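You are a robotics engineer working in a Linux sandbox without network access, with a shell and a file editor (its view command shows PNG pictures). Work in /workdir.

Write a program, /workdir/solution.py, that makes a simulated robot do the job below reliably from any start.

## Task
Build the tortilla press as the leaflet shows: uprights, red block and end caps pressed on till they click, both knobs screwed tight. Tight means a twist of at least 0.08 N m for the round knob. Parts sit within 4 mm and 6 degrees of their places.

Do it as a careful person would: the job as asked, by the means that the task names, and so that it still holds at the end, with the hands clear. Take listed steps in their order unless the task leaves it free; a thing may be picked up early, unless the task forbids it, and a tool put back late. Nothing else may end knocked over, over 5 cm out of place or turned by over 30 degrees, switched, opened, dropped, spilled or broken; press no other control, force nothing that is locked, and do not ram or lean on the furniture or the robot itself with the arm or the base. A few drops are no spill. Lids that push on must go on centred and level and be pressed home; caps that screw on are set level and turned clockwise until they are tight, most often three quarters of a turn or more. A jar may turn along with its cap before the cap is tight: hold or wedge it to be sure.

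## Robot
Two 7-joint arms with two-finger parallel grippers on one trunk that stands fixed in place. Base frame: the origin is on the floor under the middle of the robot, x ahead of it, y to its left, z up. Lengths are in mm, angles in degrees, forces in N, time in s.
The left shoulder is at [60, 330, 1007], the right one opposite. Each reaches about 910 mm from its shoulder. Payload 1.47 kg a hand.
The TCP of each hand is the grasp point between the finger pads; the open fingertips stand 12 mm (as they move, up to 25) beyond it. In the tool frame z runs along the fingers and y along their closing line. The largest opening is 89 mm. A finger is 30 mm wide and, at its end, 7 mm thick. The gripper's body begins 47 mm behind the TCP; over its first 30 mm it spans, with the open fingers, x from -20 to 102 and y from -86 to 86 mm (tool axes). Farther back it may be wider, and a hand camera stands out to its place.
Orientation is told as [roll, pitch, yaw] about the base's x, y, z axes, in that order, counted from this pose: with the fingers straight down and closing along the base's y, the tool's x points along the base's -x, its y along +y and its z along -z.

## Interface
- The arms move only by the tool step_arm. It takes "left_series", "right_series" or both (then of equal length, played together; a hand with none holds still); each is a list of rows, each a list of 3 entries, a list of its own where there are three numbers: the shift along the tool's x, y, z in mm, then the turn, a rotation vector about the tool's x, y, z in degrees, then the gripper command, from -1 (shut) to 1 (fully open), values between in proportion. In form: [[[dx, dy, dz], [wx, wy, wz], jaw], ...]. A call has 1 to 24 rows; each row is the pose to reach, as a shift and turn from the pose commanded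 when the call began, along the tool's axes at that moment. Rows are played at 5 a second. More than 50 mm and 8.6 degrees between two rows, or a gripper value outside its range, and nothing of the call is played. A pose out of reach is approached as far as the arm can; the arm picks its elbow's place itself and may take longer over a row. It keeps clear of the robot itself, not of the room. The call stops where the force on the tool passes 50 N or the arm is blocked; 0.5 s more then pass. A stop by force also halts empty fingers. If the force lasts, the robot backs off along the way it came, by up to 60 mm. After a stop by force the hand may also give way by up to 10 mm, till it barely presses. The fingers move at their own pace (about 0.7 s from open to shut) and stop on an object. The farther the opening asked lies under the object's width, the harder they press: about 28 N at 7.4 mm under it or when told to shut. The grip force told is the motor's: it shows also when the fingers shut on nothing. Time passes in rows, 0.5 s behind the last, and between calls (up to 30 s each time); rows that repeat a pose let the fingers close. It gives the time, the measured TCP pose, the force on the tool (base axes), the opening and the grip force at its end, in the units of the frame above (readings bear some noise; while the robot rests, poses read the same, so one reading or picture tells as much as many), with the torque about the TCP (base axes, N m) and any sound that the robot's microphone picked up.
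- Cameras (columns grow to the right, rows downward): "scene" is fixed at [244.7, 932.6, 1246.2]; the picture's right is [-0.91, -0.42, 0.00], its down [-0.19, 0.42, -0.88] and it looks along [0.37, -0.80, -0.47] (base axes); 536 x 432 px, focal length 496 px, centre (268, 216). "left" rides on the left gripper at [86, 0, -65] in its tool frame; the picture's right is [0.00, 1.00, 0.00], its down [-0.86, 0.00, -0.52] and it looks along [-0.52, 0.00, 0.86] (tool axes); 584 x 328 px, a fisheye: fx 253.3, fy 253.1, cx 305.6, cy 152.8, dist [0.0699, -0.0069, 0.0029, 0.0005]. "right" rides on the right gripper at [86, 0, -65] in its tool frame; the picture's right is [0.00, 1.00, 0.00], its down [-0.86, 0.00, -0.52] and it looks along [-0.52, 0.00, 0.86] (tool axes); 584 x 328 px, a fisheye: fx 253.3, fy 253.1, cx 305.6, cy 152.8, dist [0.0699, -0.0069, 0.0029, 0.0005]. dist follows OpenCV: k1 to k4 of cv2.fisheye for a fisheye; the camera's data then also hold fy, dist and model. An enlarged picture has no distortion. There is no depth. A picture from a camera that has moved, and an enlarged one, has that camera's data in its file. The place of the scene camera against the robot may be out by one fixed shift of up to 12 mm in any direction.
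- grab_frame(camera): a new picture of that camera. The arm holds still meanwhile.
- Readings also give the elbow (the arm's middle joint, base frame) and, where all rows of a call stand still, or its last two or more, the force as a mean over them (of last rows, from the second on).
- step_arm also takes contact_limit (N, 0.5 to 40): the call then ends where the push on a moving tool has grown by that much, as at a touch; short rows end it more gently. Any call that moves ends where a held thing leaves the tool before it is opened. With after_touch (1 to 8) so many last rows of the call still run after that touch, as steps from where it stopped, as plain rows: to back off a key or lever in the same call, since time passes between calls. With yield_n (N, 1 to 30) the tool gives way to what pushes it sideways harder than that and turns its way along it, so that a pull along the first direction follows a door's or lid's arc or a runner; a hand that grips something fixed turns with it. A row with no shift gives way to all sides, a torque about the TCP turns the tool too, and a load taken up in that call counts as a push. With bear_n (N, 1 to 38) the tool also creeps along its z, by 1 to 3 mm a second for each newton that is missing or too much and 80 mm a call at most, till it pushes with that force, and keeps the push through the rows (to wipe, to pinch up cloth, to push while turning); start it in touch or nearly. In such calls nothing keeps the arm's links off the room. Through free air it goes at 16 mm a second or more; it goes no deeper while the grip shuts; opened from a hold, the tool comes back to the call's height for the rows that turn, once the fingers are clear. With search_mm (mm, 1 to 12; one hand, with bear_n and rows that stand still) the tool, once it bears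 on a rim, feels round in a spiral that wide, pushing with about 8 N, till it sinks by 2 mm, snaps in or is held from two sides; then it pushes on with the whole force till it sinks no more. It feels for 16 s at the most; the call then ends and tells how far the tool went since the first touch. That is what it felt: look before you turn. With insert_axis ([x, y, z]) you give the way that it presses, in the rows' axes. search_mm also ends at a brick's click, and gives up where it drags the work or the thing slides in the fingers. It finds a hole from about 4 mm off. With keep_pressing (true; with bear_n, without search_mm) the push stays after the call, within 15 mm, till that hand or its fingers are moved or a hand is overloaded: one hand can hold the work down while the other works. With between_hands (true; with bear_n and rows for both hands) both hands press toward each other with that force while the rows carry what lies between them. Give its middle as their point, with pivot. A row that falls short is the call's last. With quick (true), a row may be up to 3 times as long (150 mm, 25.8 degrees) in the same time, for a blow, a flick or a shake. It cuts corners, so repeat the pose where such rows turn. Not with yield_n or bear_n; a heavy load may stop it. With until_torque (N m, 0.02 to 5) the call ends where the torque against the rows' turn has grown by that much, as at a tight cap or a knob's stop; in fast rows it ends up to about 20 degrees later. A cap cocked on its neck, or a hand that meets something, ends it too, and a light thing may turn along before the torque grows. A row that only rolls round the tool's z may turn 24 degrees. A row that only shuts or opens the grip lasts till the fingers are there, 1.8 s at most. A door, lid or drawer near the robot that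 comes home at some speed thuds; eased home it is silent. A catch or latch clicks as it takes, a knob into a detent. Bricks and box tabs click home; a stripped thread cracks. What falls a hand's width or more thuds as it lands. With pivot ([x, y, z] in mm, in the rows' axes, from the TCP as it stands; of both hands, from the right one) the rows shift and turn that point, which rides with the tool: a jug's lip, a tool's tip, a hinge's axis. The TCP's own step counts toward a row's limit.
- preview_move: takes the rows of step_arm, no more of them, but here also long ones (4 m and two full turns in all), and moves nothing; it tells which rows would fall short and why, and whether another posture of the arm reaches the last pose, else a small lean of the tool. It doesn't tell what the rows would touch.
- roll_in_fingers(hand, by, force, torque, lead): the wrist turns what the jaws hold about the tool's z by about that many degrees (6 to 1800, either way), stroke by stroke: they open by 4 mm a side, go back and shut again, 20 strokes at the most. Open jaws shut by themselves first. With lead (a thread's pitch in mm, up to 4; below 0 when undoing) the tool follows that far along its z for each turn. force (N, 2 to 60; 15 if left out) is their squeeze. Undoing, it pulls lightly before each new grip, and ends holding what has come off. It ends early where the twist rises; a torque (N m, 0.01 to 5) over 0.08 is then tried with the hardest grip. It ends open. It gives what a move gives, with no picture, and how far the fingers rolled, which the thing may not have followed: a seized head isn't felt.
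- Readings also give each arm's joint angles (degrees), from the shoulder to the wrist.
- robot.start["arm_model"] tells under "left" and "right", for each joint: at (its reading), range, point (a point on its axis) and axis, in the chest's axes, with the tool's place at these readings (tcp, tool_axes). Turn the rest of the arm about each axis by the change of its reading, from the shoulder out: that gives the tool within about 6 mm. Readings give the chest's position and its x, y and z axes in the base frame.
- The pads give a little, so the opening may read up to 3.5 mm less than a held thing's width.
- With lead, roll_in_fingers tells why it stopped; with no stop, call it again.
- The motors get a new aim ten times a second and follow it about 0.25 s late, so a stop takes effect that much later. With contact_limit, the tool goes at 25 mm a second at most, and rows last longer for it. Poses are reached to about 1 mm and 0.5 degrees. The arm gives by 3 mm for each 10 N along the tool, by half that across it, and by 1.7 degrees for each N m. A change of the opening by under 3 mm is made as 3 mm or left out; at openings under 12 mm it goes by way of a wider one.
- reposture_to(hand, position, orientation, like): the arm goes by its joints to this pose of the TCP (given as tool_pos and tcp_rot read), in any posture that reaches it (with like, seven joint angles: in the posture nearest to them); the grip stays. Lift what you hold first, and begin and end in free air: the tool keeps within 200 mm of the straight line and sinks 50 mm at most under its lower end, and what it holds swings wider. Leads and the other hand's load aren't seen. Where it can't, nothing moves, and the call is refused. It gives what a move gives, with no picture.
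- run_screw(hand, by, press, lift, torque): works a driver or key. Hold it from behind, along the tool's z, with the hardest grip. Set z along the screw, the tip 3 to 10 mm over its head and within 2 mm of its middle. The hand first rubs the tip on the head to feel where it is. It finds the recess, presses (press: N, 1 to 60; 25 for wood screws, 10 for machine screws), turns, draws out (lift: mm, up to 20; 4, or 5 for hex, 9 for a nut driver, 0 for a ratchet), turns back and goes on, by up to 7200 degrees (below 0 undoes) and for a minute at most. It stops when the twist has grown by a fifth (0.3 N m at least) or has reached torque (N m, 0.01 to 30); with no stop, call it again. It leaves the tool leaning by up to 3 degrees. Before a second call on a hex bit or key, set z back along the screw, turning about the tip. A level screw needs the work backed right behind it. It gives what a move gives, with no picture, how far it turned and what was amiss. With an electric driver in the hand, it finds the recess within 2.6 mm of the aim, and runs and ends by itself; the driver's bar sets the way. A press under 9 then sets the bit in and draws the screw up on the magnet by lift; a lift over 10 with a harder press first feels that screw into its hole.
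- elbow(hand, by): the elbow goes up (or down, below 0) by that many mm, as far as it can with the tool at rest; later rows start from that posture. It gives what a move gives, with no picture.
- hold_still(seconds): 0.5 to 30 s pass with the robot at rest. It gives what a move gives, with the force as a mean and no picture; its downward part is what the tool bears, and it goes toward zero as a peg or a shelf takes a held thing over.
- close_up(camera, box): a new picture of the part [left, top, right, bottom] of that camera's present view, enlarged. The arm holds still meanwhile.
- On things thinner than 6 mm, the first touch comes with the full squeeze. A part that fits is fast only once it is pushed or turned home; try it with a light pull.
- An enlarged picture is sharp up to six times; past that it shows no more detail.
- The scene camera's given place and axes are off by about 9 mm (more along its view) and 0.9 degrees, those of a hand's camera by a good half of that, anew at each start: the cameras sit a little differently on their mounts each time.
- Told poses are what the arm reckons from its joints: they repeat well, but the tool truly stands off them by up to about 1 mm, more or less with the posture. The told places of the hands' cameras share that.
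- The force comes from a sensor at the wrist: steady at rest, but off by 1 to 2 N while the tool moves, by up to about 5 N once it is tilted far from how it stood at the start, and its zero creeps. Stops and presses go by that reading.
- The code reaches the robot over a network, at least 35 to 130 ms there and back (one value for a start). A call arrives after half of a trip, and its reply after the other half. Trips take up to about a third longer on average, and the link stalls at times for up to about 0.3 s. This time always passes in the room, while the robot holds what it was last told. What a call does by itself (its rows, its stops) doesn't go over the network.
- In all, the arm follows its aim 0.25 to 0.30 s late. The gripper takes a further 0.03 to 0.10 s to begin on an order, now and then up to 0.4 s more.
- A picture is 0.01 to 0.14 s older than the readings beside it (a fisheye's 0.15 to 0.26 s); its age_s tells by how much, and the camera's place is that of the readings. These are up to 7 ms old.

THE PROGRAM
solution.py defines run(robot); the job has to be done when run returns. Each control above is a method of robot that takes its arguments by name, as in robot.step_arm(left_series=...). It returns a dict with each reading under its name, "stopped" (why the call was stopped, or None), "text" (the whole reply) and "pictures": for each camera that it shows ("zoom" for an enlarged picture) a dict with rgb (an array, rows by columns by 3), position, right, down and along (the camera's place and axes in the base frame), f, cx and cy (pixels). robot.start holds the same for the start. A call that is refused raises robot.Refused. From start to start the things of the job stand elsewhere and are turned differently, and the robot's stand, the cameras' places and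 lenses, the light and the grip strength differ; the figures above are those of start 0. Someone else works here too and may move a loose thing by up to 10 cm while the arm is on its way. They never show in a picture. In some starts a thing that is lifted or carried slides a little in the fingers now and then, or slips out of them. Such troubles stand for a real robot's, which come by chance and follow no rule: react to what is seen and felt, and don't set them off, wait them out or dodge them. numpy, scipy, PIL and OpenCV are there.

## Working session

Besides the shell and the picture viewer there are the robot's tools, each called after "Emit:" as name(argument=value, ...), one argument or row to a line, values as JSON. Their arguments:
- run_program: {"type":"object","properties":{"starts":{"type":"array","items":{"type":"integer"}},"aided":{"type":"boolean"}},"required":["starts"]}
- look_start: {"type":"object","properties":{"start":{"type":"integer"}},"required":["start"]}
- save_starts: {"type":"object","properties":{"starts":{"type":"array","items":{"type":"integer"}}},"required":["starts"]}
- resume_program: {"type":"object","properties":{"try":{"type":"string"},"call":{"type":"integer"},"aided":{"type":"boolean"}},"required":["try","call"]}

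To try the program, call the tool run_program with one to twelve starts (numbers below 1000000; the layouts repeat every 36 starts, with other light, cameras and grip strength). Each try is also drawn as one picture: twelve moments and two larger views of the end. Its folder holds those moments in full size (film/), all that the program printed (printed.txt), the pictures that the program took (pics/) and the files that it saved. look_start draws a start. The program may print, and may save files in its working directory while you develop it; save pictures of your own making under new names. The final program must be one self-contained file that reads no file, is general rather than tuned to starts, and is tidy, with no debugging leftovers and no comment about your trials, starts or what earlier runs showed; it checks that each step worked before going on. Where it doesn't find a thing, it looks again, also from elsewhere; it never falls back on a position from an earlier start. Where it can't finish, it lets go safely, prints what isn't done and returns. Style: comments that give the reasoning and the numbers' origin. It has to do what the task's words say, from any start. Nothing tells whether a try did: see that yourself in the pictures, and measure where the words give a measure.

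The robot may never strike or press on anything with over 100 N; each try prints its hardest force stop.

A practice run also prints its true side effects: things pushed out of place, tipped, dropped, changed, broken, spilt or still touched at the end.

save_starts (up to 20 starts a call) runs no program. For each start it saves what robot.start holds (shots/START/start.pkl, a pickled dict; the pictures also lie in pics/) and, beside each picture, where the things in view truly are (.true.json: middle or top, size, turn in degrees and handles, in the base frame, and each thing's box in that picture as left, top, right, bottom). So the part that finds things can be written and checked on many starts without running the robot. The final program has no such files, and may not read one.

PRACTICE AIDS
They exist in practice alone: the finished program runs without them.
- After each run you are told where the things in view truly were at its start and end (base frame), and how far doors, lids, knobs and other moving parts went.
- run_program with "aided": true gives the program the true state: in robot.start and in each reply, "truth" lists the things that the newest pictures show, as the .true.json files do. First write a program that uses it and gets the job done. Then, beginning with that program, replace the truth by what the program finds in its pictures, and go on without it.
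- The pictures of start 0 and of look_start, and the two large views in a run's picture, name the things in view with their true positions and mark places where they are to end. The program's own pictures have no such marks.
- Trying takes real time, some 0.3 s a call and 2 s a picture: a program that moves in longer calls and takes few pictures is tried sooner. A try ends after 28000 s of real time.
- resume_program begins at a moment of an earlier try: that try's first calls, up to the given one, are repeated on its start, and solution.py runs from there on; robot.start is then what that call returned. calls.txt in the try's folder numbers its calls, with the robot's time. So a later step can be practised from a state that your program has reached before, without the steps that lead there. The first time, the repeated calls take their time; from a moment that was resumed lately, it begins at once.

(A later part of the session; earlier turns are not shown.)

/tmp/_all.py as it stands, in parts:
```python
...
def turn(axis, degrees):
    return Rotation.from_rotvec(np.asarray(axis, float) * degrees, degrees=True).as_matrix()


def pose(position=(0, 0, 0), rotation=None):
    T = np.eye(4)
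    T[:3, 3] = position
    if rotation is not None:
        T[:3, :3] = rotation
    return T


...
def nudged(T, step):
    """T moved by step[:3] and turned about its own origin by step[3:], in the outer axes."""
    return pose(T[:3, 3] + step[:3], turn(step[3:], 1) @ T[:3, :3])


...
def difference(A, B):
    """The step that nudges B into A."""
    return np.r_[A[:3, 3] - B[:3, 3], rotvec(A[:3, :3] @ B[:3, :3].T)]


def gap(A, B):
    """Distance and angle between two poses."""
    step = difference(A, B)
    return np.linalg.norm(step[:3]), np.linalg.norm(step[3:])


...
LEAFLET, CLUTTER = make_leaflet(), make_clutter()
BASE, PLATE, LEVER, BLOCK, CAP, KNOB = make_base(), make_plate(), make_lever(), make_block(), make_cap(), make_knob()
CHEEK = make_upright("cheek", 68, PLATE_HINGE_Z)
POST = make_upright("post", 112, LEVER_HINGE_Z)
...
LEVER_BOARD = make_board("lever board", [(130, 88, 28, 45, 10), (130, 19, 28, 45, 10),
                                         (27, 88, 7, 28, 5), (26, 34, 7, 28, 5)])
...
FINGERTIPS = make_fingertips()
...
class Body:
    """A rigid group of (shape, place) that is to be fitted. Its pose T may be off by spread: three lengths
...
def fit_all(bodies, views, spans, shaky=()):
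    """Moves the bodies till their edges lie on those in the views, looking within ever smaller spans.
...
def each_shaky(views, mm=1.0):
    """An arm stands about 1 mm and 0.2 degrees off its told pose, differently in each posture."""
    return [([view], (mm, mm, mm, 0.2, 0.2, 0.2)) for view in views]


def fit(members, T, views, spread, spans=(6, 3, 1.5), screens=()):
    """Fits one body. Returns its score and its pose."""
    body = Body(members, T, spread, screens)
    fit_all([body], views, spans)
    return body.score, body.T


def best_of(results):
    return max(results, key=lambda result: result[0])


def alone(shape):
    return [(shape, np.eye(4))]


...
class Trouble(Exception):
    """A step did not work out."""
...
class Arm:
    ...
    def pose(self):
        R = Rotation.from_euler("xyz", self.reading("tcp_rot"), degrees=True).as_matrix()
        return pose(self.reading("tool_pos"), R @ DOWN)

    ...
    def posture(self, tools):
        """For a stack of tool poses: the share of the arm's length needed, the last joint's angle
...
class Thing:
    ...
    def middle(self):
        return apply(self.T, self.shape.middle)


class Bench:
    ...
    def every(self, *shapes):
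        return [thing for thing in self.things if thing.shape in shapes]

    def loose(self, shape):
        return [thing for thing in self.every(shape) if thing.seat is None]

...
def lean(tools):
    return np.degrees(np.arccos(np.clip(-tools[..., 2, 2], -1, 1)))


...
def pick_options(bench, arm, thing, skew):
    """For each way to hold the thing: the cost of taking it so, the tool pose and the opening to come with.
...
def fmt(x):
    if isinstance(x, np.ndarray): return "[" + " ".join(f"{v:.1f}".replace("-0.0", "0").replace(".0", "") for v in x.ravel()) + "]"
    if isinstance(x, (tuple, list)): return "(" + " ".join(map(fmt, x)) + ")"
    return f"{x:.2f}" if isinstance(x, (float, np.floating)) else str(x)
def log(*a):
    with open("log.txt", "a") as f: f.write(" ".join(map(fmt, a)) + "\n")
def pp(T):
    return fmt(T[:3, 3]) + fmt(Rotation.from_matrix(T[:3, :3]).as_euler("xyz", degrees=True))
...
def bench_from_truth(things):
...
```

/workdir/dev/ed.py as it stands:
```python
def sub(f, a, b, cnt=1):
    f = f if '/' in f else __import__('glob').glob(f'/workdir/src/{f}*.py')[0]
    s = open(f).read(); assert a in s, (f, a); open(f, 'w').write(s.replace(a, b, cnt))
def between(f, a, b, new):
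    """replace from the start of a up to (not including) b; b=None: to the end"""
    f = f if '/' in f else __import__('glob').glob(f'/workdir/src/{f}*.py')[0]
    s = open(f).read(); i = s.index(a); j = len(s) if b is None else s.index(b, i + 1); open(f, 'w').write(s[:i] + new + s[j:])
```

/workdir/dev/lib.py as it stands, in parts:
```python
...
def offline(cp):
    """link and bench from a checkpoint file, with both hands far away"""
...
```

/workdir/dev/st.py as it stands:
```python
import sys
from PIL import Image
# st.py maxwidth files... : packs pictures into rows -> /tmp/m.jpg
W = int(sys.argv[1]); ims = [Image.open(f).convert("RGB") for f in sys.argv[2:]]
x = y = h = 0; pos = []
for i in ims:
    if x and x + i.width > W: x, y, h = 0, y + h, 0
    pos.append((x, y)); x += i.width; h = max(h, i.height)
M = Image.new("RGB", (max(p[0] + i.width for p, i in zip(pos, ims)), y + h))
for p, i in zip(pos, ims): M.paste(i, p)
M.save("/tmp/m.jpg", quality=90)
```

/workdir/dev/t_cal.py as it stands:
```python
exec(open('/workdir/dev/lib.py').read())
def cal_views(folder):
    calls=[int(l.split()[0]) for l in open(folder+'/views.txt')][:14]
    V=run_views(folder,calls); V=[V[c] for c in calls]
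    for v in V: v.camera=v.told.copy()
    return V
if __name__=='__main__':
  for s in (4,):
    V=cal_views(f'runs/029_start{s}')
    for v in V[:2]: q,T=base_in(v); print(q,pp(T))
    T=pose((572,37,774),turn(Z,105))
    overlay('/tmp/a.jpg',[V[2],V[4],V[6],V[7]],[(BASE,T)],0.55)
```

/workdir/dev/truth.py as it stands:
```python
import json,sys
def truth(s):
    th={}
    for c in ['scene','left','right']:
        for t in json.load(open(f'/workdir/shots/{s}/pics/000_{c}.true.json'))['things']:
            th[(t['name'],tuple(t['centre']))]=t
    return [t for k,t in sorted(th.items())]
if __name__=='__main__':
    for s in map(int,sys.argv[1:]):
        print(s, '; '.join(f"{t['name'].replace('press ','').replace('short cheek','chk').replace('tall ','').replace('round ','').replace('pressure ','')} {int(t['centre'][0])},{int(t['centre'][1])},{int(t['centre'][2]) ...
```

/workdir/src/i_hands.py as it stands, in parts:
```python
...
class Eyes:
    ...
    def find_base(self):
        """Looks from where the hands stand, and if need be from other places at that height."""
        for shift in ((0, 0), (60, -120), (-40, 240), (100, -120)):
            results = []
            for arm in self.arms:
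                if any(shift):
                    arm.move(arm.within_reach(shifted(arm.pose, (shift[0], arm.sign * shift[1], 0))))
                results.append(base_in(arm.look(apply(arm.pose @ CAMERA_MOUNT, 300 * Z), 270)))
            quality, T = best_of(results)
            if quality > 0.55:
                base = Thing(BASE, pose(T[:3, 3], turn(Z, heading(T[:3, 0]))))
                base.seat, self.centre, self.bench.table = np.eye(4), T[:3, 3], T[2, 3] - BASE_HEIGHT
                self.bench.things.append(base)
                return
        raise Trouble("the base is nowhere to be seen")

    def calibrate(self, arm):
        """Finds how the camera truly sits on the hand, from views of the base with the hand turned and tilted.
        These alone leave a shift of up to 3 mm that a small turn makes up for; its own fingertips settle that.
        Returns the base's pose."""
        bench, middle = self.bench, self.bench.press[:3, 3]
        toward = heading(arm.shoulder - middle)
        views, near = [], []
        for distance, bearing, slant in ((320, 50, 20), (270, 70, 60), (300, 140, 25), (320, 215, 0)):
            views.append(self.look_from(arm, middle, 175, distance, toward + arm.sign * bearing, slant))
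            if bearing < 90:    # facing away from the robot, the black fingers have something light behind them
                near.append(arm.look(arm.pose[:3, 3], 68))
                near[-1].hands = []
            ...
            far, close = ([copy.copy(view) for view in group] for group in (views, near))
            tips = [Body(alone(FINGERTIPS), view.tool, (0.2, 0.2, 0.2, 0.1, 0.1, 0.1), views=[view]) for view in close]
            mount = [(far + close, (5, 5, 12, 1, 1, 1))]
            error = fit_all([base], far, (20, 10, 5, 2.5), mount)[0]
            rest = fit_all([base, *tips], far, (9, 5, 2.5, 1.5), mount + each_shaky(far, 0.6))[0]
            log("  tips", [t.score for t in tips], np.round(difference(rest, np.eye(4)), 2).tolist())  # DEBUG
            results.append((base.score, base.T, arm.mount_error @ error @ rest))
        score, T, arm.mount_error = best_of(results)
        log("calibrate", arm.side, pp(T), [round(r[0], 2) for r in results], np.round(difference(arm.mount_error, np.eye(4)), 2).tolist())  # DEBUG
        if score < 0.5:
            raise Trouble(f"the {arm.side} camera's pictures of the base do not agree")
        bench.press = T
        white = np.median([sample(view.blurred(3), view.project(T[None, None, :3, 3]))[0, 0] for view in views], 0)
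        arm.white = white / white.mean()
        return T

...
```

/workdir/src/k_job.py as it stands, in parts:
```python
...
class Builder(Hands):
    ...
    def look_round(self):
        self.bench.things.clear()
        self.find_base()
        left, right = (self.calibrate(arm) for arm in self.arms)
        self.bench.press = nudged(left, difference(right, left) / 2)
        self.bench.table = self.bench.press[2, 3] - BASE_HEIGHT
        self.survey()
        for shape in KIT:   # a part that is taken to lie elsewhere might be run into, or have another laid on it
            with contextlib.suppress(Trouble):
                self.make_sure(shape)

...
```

View /tmp/a.jpg

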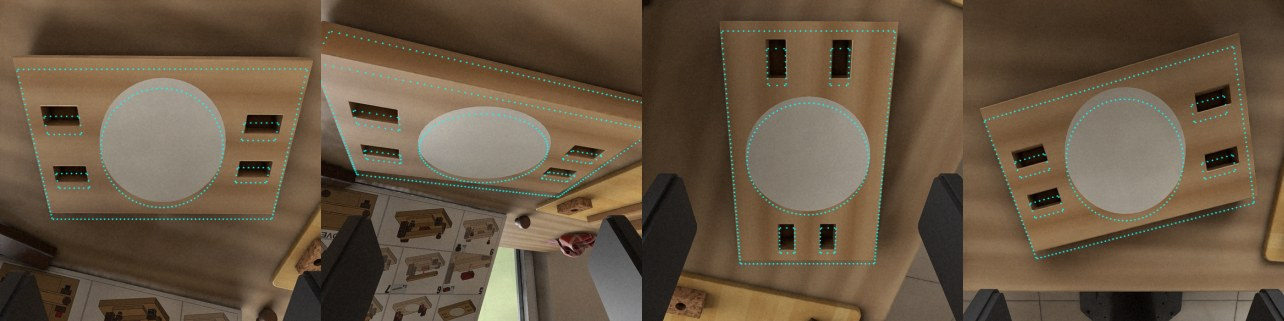

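```bash
cd /workdir; python3 - <<'E'
import sys; sys.path.insert(0,'dev')
from ed import *
between('i','''        results = []
        for half_turn in (0, 180):''','''        log("calibrate"''','''        score, T, error = mount_from(views, near, bench.press)
        arm.mount_error = arm.mount_error @ error
''')
sub('i','''pp(T), [round(r[0], 2) for r in results], np.round''','''pp(T), score, np.round''')
sub('i','''        """Finds how the camera truly sits on the hand, from views of the base with the hand turned and tilted.
        These alone leave a shift of up to 3 mm that a small turn makes up for; its own fingertips settle that.
        Returns the base's pose."""''','''        """Finds how the camera truly sits on the hand, from views of the base with the hand turned and tilted.
        Returns the base's pose."""''')
open('src/h_find.py','a').write('''

def mount_from(views, near, guess):
    """The base's score and pose, and the camera's error on its mount, from views of the base. These alone leave
    a shift of up to 3 mm that a small turn makes up for; near views of the hand's own fingertips settle that."""
    def refit(shift, T):
        error = pose(shift)
        far, close = ([copy.copy(view) for view in group] for group in (views, near))
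        for view in far + close:
            view.camera = view.camera @ error
        base, mount = Body(alone(BASE), T, (20, 20, 10, 0.1, 0.1, 5)), [(far + close, (5, 5, 12, 1, 1, 1))]
        tips = [Body(alone(FINGERTIPS), view.tool, (0.2, 0.2, 0.2, 0.1, 0.1, 0.1), views=[view]) for view in close]
        error = error @ fit_all([base], far, (12, 8, 5, 2.5), mount)[0]
        error = error @ fit_all([base, *tips], far, (9, 5, 2.5, 1.5), mount + each_shaky(far, 0.6))[0]
        return base.score, base.T, error

    # Camera and guess may be off by the width of a mortise, which would mislead the fit. So it begins from the disc:
    # the base's middle has to be the same in all views, once each camera is shifted by the same error.
    found = [(view.camera[:3, :3], T[:3, 3]) for view, (score, T) in zip(views, map(base_in, views)) if score > 0.55]
    rows = [np.c_[-R, AXES] for R, _ in found] + [0.1 * np.eye(6)]
    start = np.linalg.lstsq(np.vstack(rows), np.concatenate([middle for _, middle in found] + [0 * Z, 0.1 * guess[:3, 3]]), rcond=None)[0]
    # The base's ends differ only in the spacing of the mortises.
    ends = [pose(start[3:], guess[:3, :3] @ turn(Z, half_turn)) for half_turn in (0, 180)]
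    return best_of(refit(start[:3] + (0, aside, 0), T) for T in ends for aside in (0, -6, 6))
''')
sub('k','''        self.bench.press = nudged(left''','''        if max(gap(left, right)) > 5:
            for arm in self.arms:
                arm.mount_error = np.eye(4)
            raise Trouble("the two cameras do not agree on the base")
        self.bench.press = nudged(left''')
E
cat > /tmp/tc.py <<'E'
exec(open('/workdir/dev/t_cal.py').read().split("if __name__")[0])
rng=np.random.default_rng(int(sys.argv[1]))
for s in map(int,sys.argv[2:]):
    V=cal_views(f'runs/029_start{s}'); b=[t for t in truth(s) if t['name']=='press base'][0]; B=pose((*b['centre'][:2],774),turn(Z,b['yaw']))
    for k in (2,8):
        out=[]
        for trial in range(2):
            E=nudged(np.eye(4),trial*rng.normal(size=6)*(4,4,6,.4,.4,.4)); G=nudged(B,rng.normal(size=6)*(8,8,8,0,0,1))
            for v in V[k:k+6]: v.camera=v.told@E
            t0=time.time(); sc,T,err=mount_from([V[k+i] for i in (0,2,4,5)],[V[k+1],V[k+3]],G)
            out+=[sc,difference(T,B)[[0,1,2,5]],difference(E@err,np.eye(4))]
        log(s,k,*out,round(time.time()-t0))
E
(python3 /tmp/tc.py 1 4 0 8 10 > /tmp/o1 2>&1 & python3 /tmp/tc.py 2 11 13 15 21 > /tmp/o2 2>&1; wait; cat /tmp/o1 /tmp/o2)
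```

```text
4 2 0.90 [0.8 0.2 0.3 -0.3] [-2.6 2.3 8 -0.8 0.3 0] 0.90 [0.8 0.2 0.3 -0.3] [-2.6 2.3 8 -0.8 0.3 0] 3
4 8 0.90 [1 -0.1 0.4 -0.2] [0.8 -3.4 1.6 0.4 -0.2 0] 0.90 [1 -0.1 0.4 -0.2] [0.8 -3.4 1.6 0.4 -0.2 0] 2
0 2 0.90 [0.9 0.3 1.7 0.2] [2.2 -5 -5.5 0.1 -0.2 -0.2] 0.90 [0.9 0.3 1.6 0.2] [2.2 -5 -5.5 0.1 -0.2 -0.2] 4
0 8 0.90 [0.1 0.2 0.9 -0.1] [-3.5 2.9 -12.2 0.3 0.2 -0.6] 0.90 [0.1 0.2 0.9 -0.1] [-3.5 2.9 -12.2 0.3 0.2 -0.6] 4
8 2 0.92 [0.9 -0.4 0.1 0] [-1.3 5.4 2.6 0.4 -0.5 0] 0.92 [0.9 -0.4 0.1 0] [-1.3 5.4 2.6 0.4 -0.5 0] 3
8 8 0.93 [0.9 -0.4 -0.2 0] [-2.7 5.6 5.4 0.5 0.3 -0.6] 0.93 [0.9 -0.4 -0.2 0] [-2.7 5.6 5.4 0.5 0.3 -0.6] 3
10 2 0.90 [1.6 0.6 -1.4 0.3] [0.3 0.3 -11.6 -0.2 0.4 -0.2] 0.90 [1.6 0.6 -1.2 0.3] [0.3 0.5 -11.9 -0.2 0.4 -0.2] 3
10 8 0.93 [0.1 -0.4 1.5 0.1] [2 -3.8 -5.7 0.3 -0.4 -0.2] 0.93 [0.1 -0.4 1.4 0.1] [2 -3.9 -5.6 0.3 -0.4 -0.2] 3
11 2 0.91 [0.1 -0.8 -0.4 -0.2] [1.4 1.6 2.3 -0.1 -0.4 -0.2] 0.91 [0.1 -0.8 -0.3 -0.2] [1.3 1.6 2.3 -0.1 -0.4 -0.2] 2
11 8 0.91 [1.1 -1.1 1.2 -0.2] [-1.8 0 -13.2 0 0.2 0.2] 0.91 [1.1 -1.1 1.2 -0.2] [-1.8 0 -13.2 0 0.2 0.2] 3
13 2 0.91 [-1.9 -0.1 1 0.4] [-6.4 2 -1.5 -0.4 0.5 0.9] 0.91 [-1.9 -0.1 1.1 0.4] [-6.4 2 -1.5 -0.4 0.5 0.9] 3
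13 8 0.89 [0.3 -1.1 1.4 0] [-2.8 0.5 -0.4 0.4 -0.7 0.4] 0.89 [0.3 -1.1 1.5 0] [-2.8 0.6 -0.5 0.4 -0.7 0.4] 3
15 2 0.87 [1.2 0.2 0.5 -0.1] [7.1 4.2 15.1 -0.1 0 -0.1] 0.87 [1.2 0.2 0.5 0] [7.1 4.2 15.1 -0.1 0 -0.1] 4
15 8 0.91 [1.2 -0.4 -0.1 0.1] [-0.3 -0.1 -1.6 0.3 -0.2 -0.4] 0.91 [1.2 -0.4 0 0.1] [-0.3 0 -1.7 0.3 -0.2 -0.4] 4
21 2 0.89 [1.2 1.5 -2.2 0.6] [1.9 -2.1 4.3 0.1 0.6 -0.3] 0.89 [1.2 1.5 -2.1 0.6] [1.9 -2.1 4.1 0.1 0.6 -0.3] 3
21 8 0.93 [-0.4 0.1 1.9 0.6] [1.8 -1.8 4.4 -0.1 0.3 -0.1] 0.93 [-0.4 0.2 2.5 0.6] [1.8 -1.5 3.9 -0.1 0.3 -0.1] 3
```

```bash
cd /workdir; dev/lg 029 10 3000 170 | grep -E "inspect (cheek|plate)"; dev/lg 029 0 3000 170 | grep -E "inspect post"; python3 dev/truth.py 10 | tr ';' '\n' | grep -E "chk|plate"; python3 dev/truth.py 0 | tr ';' '\n' | grep post; python3 dev/st.py 1000 $(ls runs/029_start10/ov_*inspect_cheek* | tail -2) $(ls runs/029_start0/ov_*inspect_post* | head -2)
```

```text
inspect plate 5 0.70 [624.5 362.6 750.1][-0.1 -0.1 0.7] (1.15 1.07)
inspect cheek 2 0.84 [434 457 756.6][95.8 -19.2 -109.4] (1.35 0.27)
inspect cheek 5 0.69 [789.8 -118.1 750][90.4 3.8 8.3] (27.15 83.07)
inspect post 2 0.82 [861.6 -268.8 749.2][89.8 -3.2 -164.7] (1.33 1.88)
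inspect post 2 0.81 [758.1 -141.4 749.4][90 -0.1 84.5] (2.30 3.06)
inspect post 2 0.82 [574.5 24.3 783.1][89.6 -2.8 150.8] (2.35 2.92)
inspect post 2 0.88 [575.8 24.5 783.6][90.7 0.9 -59.9] (2.49 1.18)
 plate 602,362,769 y1 t0 top788
 chk 435,457,757 y-109 t96 top774
 chk 599,474,755 y73 t86 top769
 post 758,-142,749 y84 t90 top758
 post 861,-269,749 y-165 t90 top758
```

View /tmp/m.jpg

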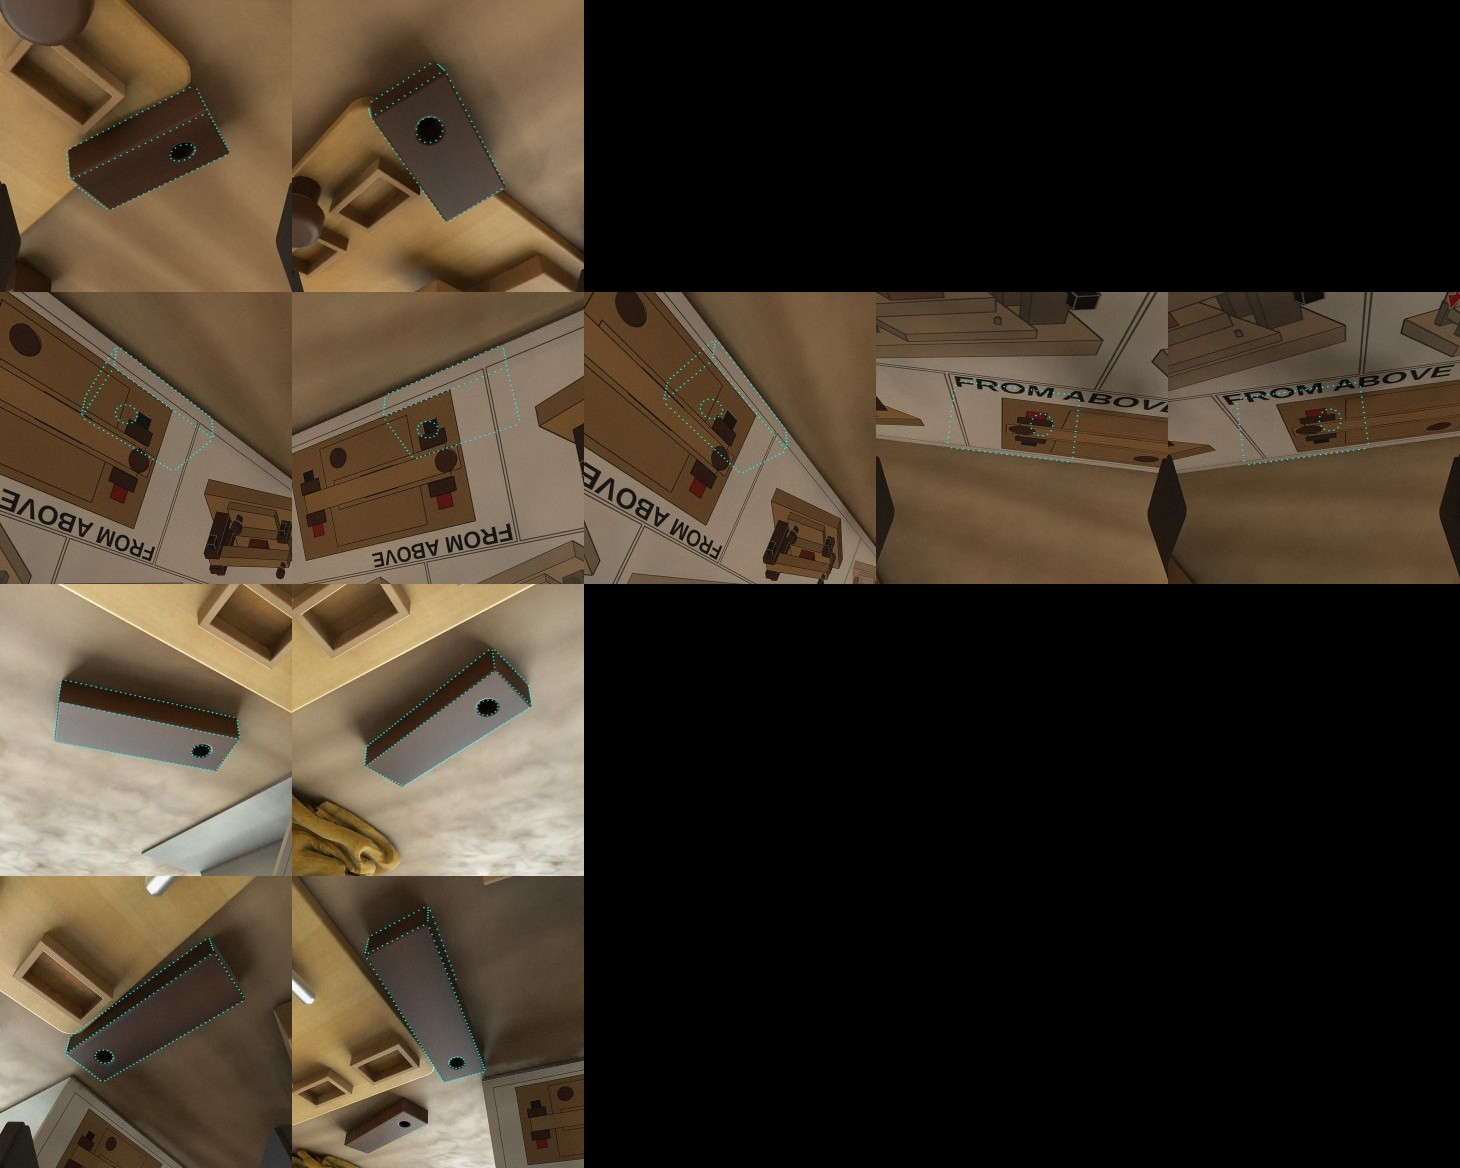

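```bash
cd /workdir; cat > /tmp/t4.py <<'E'
exec(open('/workdir/dev/lib.py').read())
link,bench=offline(sorted(glob.glob('runs/029_start10/cp_*'))[-1])
print([(t.shape.name,pp(t.T)) for t in bench.every(LEAFLET,CHEEK)])
link,bench=offline(sorted(glob.glob('runs/029_start0/cp_*'))[-1])
print([(t.shape.name,pp(t.T)) for t in bench.every(LEAFLET,LEVER_BOARD)], [fmt(t.T[:2,3]) for t in bench.every(CLUTTER)])
k,=bench.loose(POST); arm=link.arms[1]
for sk in itertools.product((-45,-36,-24,24,36,45),(-20,-10,0,10,20)):
    c,tools,op,_=pick_options(bench,arm,k,sk); i=c.argmin()
    if np.isfinite(c[i]): log(sk,c[i],pp(tools[i]),lean(tools[i]),op[i],arm.posture(tools[i])[0],np.isfinite(c).sum())
bench.things=[t for t in bench.things if t.shape not in (CLUTTER,)]
print('no clutter')
for sk in itertools.product((-36,-24,24,36),(-10,0,10)):
    c,tools,op,_=pick_options(bench,arm,k,sk); i=c.argmin()
    if np.isfinite(c[i]): log(sk,c[i],pp(tools[i]),lean(tools[i]),op[i],arm.posture(tools[i])[0],np.isfinite(c).sum())
E
python3 /tmp/t4.py; for i in $(seq 0 23); do python3 dev/truth.py $i | tr ';' '\n' | grep -E "post|chk" | awk -F'[ ,]' '$3>780' | tr '\n' ';' ; echo " <- $i"; done | grep post
```

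```text
[('leaflet', '[755 -38.3 755.2][2.1 34.8 9.7]'), ('cheek', '[592 121.2 784][-0.2 0 -83.4]'), ('cheek', '[789.8 -118.1 750][90.4 3.8 8.3]')]
[('lever board', '[641 -284.5 750.5][0 -0.1 0.2]'), ('leaflet', '[880.7 90.9 761.6][-1 32.4 -11]')] ['[949.8 -552.3]', '[919.8 -522.3]', '[949.8 -522.3]', '[979.8 -522.3]', '[889.8 -492.3]', '[919.8 -492.3]', '[949.8 -492.3]', '[979.8 -492.3]', '[859.8 -462.3]', '[889.8 -462.3]', '[919.8 -462.3]', '[949.8 -462.3]', '[979.8 -462.3]', '[859.8 -432.3]', '[889.8 -432.3]', '[919.8 -432.3]', '[949.8 -432.3]', '[889.8 -402.3]', '[919.8 -402.3]', '[949.8 -402.3]', '[919.8 557.7]', '[949.8 557.7]', '[919.8 587.7]', '[949.8 587.7]', '[949.8 617.7]', '[979.8 617.7]', '[1009.8 617.7]', '[949.8 647.7]', '[979.8 647.7]', '[979.8 677.7]', '[1009.8 677.7]']
(36 -20) 16.69 [842.2 -225.8 774.8][162.7 14.2 136.9] 22.26 83.00 0.96 2
(36 -10) 13.96 [848.6 -236.2 775.3][172.2 29.6 137.4] 30.53 80.00 0.96 8
(36 10) 13.88 [848.6 -236.2 775.3][-172.2 -29.6 -42.6] 30.53 80.00 0.96 8
(36 20) 16.60 [842.2 -225.8 774.8][-162.7 -14.2 -43.1] 22.26 83.00 0.96 2
(45 -10) 14.26 [851.5 -247.5 775.3][172.2 29.6 146.4] 30.53 86.75 0.95 26
(45 0) 12.13 [855.7 -261 770.6][175.5 -44.8 -26.5] 44.93 83.75 0.95 12
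(45 10) 13.92 [854.4 -258.1 775.3][-172.2 -29.6 -33.6] 30.53 86.75 0.95 30
no clutter
(36 -10) 13.96 [848.6 -236.2 775.3][172.2 29.6 137.4] 30.53 80.00 0.96 8
(36 10) 13.88 [848.6 -236.2 775.3][-172.2 -29.6 -42.6] 30.53 80.00 0.96 8
 post 861,-269,749 y-165 t90 top758; <- 0
 post 786,-409,749 y75 t90 top758; <- 5
 post 833,-278,755 y132 t95 top771; <- 7
 post 804,-351,759 y137 t90 top768; post 906,-259,749 y68 t90 top758; <- 8
 post 834,-393,754 y171 t90 top768; post 847,-273,749 y12 t90 top758; <- 9
 post 818,-300,749 y-17 t90 top758; <- 12
 post 841,-270,755 y-76 t84 top770; <- 15
 post 783,-331,756 y56 t96 top771; post 805,-216,755 y64 t95 top769; <- 16
 post 837,-363,754 y-162 t90 top768; post 859,-290,749 y-156 t90 top758; <- 18
 post 791,-332,749 y19 t90 top758; <- 20
 post 793,-423,755 y49 t94 top769; <- 22
 post 880,-376,755 y19 t93 top770; <- 23
```

```bash
cd /workdir; cat > /tmp/t5.py <<'E'
exec(open('/workdir/dev/lib.py').read())
link,_=offline(sorted(glob.glob('runs/029_start0/cp_*'))[-1]); arm=link.arms[1]
for n in (0,7,8,9,15,18,23):
    bench=bench_from_truth(truth(n))
    for k in bench.loose(POST):
        if k.middle[0]<830: continue
        res=[]
        for sk in itertools.product((0,-12,12,-24,24,-36,36,-45,45),(0,-10,10)):
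            c,tools,op,_=pick_options(bench,arm,k,sk); i=c.argmin()
            if np.isfinite(c[i]): res.append((round(c[i],1),sk,int(lean(tools[i])),round(float(arm.posture(tools[i])[0]),3)))
        log(n,pp(k.T),*sorted(res)[:3])
E
python3 /tmp/t5.py
```

```text
0 [861 -269 749][90 0 -165] (10.90 (45 0) 45 0.94) (11.30 (36 0) 45 0.96) (13.10 (36 10) 31 0.95)
7 [833 -278 755][95 0 132] (2.70 (0 0) 40 0.91) (5.30 (-12 0) 40 0.89) (6.30 (-24 0) 39 0.86)
8 [906 -259 749][90 0 68] (4.70 (0 0) 45 0.93) (7.20 (12 0) 45 0.91) (8.20 (24 0) 45 0.90)
9 [834 -393 754][90 0 171] (9.80 (-45 0) 45 0.92) (10.10 (-36 0) 45 0.94) (11.00 (45 0) 45 0.94)
9 [847 -273 749][90 0 12] (10.60 (45 0) 45 0.93) (11.00 (36 0) 45 0.95)
15 [841 -270 755][84 0 -76] (1.90 (0 0) 39 0.87) (5.10 (-12 0) 39 0.86) (5.20 (12 0) 39 0.88)
18 [837 -363 754][90 0 -162] (10.40 (45 0) 29 0.92) (10.80 (36 0) 29 0.92) (11.30 (36 10) 31 0.90)
18 [859 -290 749][90 0 -156] (9.60 (36 0) 45 0.92) (9.80 (24 0) 44 0.95) (10.10 (45 0) 45 0.89)
23 [880 -376 755][93 0 19] (10.80 (45 0) 42 0.95) (11.00 (36 0) 42 0.96) (13.60 (45 -10) 42 0.95)
```

```bash
cd /workdir; grep -l "slipped" runs/*/log.txt runs/*/printed.txt 2>/dev/null; grep -h "heard" runs/02[679]*/calls_log.txt | sed 's/.*heard/heard/' | cut -c1-60 | sort | uniq -c; grep -h "left the tool\|leaves the tool\|held thing" runs/*/calls_log.txt | sed 's/.*||//' | cut -c1-150 | sort | uniq -c | head; for s in 8 11 13 21; do echo "-- $s"; dev/lg 029 $s 3000 200 | grep -E "TROUBLE|REFUSED|travel: short|no watch|feel in|stud off|find press|errors" | cut -c1-130; done
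```

```text
runs/017_start12/log.txt
runs/026_start2/log.txt
runs/026_start6/log.txt
runs/027_start10/log.txt
runs/027_start8/log.txt
runs/026_start2/printed.txt
runs/027_start10/printed.txt
runs/027_start8/printed.txt
      1 heard: pop | stopped in row 16 (right hand): the held thing 
      1 heard: pop, thud | stopped in row 22 (right hand): the held 
     85 heard: snap
      2 heard: snap | stopped in row 3 (left hand): it sank and bear
      3 heard: snap | stopped in row 3 (right hand): it sank and bea
      1 heard: thud | stopped in row 5 (left hand): the held thing l
      1 heard: thud, thud
      1 heard: thud, thud, thud, thud
      1  heard: pop | stopped in row 16 (right hand): the held thing left the tool; the commanded pose is now the measured one
      1  heard: pop, thud | stopped in row 22 (right hand): the held thing left the tool; the commanded pose is now the measured one
      1  heard: thud | stopped in row 5 (left hand): the held thing left the tool; the commanded pose is now the measured one
      1  stopped in row 1 (left hand): the held thing left the tool; the commanded pose is now the measured one
      1  stopped in row 4 (left hand): the held thing left the tool; the commanded pose is now the measured one
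-- 8
 feel in stopped in row 3 (left hand): it sank and bears again, or is held from two sides; the commanded pose is now the measured 
 errors [-1 0.4 0.3 -1 -0.6 0.9]
 errors [0.2 -0.1 0.4 0.2 0.2 1.2]
 errors [-0.1 0.7 -0.3 -0.1 0.6 0.7]
 stud off [0.7 0.5 1.5]
 stud off [1 1.8 -0.5]
 stud off [1.7 0.3 -0.7]
-- 11
travel: short (1.04 0.19) [171.9 -58.4 -111.2 79.1 -54 78.3 -35.7]
 feel in None [-7.6 -2.3 -4.6 0 -0.3 1.7] [3.7 -7.9 11.3]
TROUBLE the plate the press is not where it was
TROUBLE the plate the plate does not sit in the fingers as it should
TROUBLE the plate the press is not where it was
travel: short (1.49 0.53) [-54.1 88.2 111.5 95.8 -85 110.8 -32.2]
 errors [0 0.1 0.5 0 -1.3 1.6]
 errors [0 1 -0.1 0 -0.1 -0.4]
 stud off [-3.3 -7.4 1.5]
 stud off [-1.9 0.5 1.7]
 stud off [0.1 1.2 -0.6]
-- 13
travel: short (83.06 13.85) [93.4 -102.7 -46.2 109.9 -85.5 120.6 -175.5]
travel: short (5.69 12.65) [112.4 92.6 -92 112.5 88.4 50.2 174.9]
REFUSED reposture_to it found no way there; nothing moved
travel: short (10.07 21.53) [122.5 68.5 -81.2 121.7 66.7 31 175.4]
REFUSED reposture_to it found no way there; nothing moved
 feel in None [-2.8 -1 -9.6 0.3 -0.3 -1.1] [-0.5 4.6 4.8]
TROUBLE the first post the post did not click
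TROUBLE the first post the post did not click
REFUSED reposture_to it found no way there; nothing moved
travel: short (0.74 0.26) [-124.1 -46.1 114.8 85.4 -137.8 -75.6 -94.8]
TROUBLE the plate is not where it was
 errors [-0.7 -0.6 0.5 -0.7 1 1.5]
 errors [0.1 -0.8 0 0.1 0 0]
travel: short (0.66 0.56) [-138 37.7 127.7 149.2 -33 61.1 14.9]
 stud off [1.4 -1.3 1.7]
 stud off [1.1 2.2 -0.1]
 stud off [1.1 1 -0.2]
-- 21
travel: short (90.85 11.72) [97.8 -102.3 -46.2 108.6 -87.2 120.3 -175.3]
travel: short (1.03 0.16) [13.7 64.9 44.7 41.4 140.1 -83.8 -53.5]
 feel in None [-5.7 -6.4 -10.1 1.6 -1.4 -0.5] [7.2 4 6.8]
 feel in stopped in row 3 (right hand): it sank and bears again, or is held from two sides; the commanded pose is now the measured
TROUBLE the first post the post did not click
 feel in stopped in row 3 (right hand): it sank and bears again, or is held from two sides; the commanded pose is now the measured
TROUBLE the fingers did not close on the post
 errors [-1.1 -0.7 0.5 -1.1 0 1.3]
 errors [-0.5 0.9 0.3 -0.5 -0.3 1.4]
 errors [1.1 0.6 -0.2 1.1 1.3 0.2]
 errors [-0.4 1.1 0.1 -0.4 0.7 -0.4]
 stud off [-1.7 -1.2 1.7]
 stud off [-0.9 2.1 0.1]
travel: short (0.76 0.47) [79.1 94.9 -122.4 99.8 89.9 122.6 73.4]
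 stud off [0.5 0 0.2]
```

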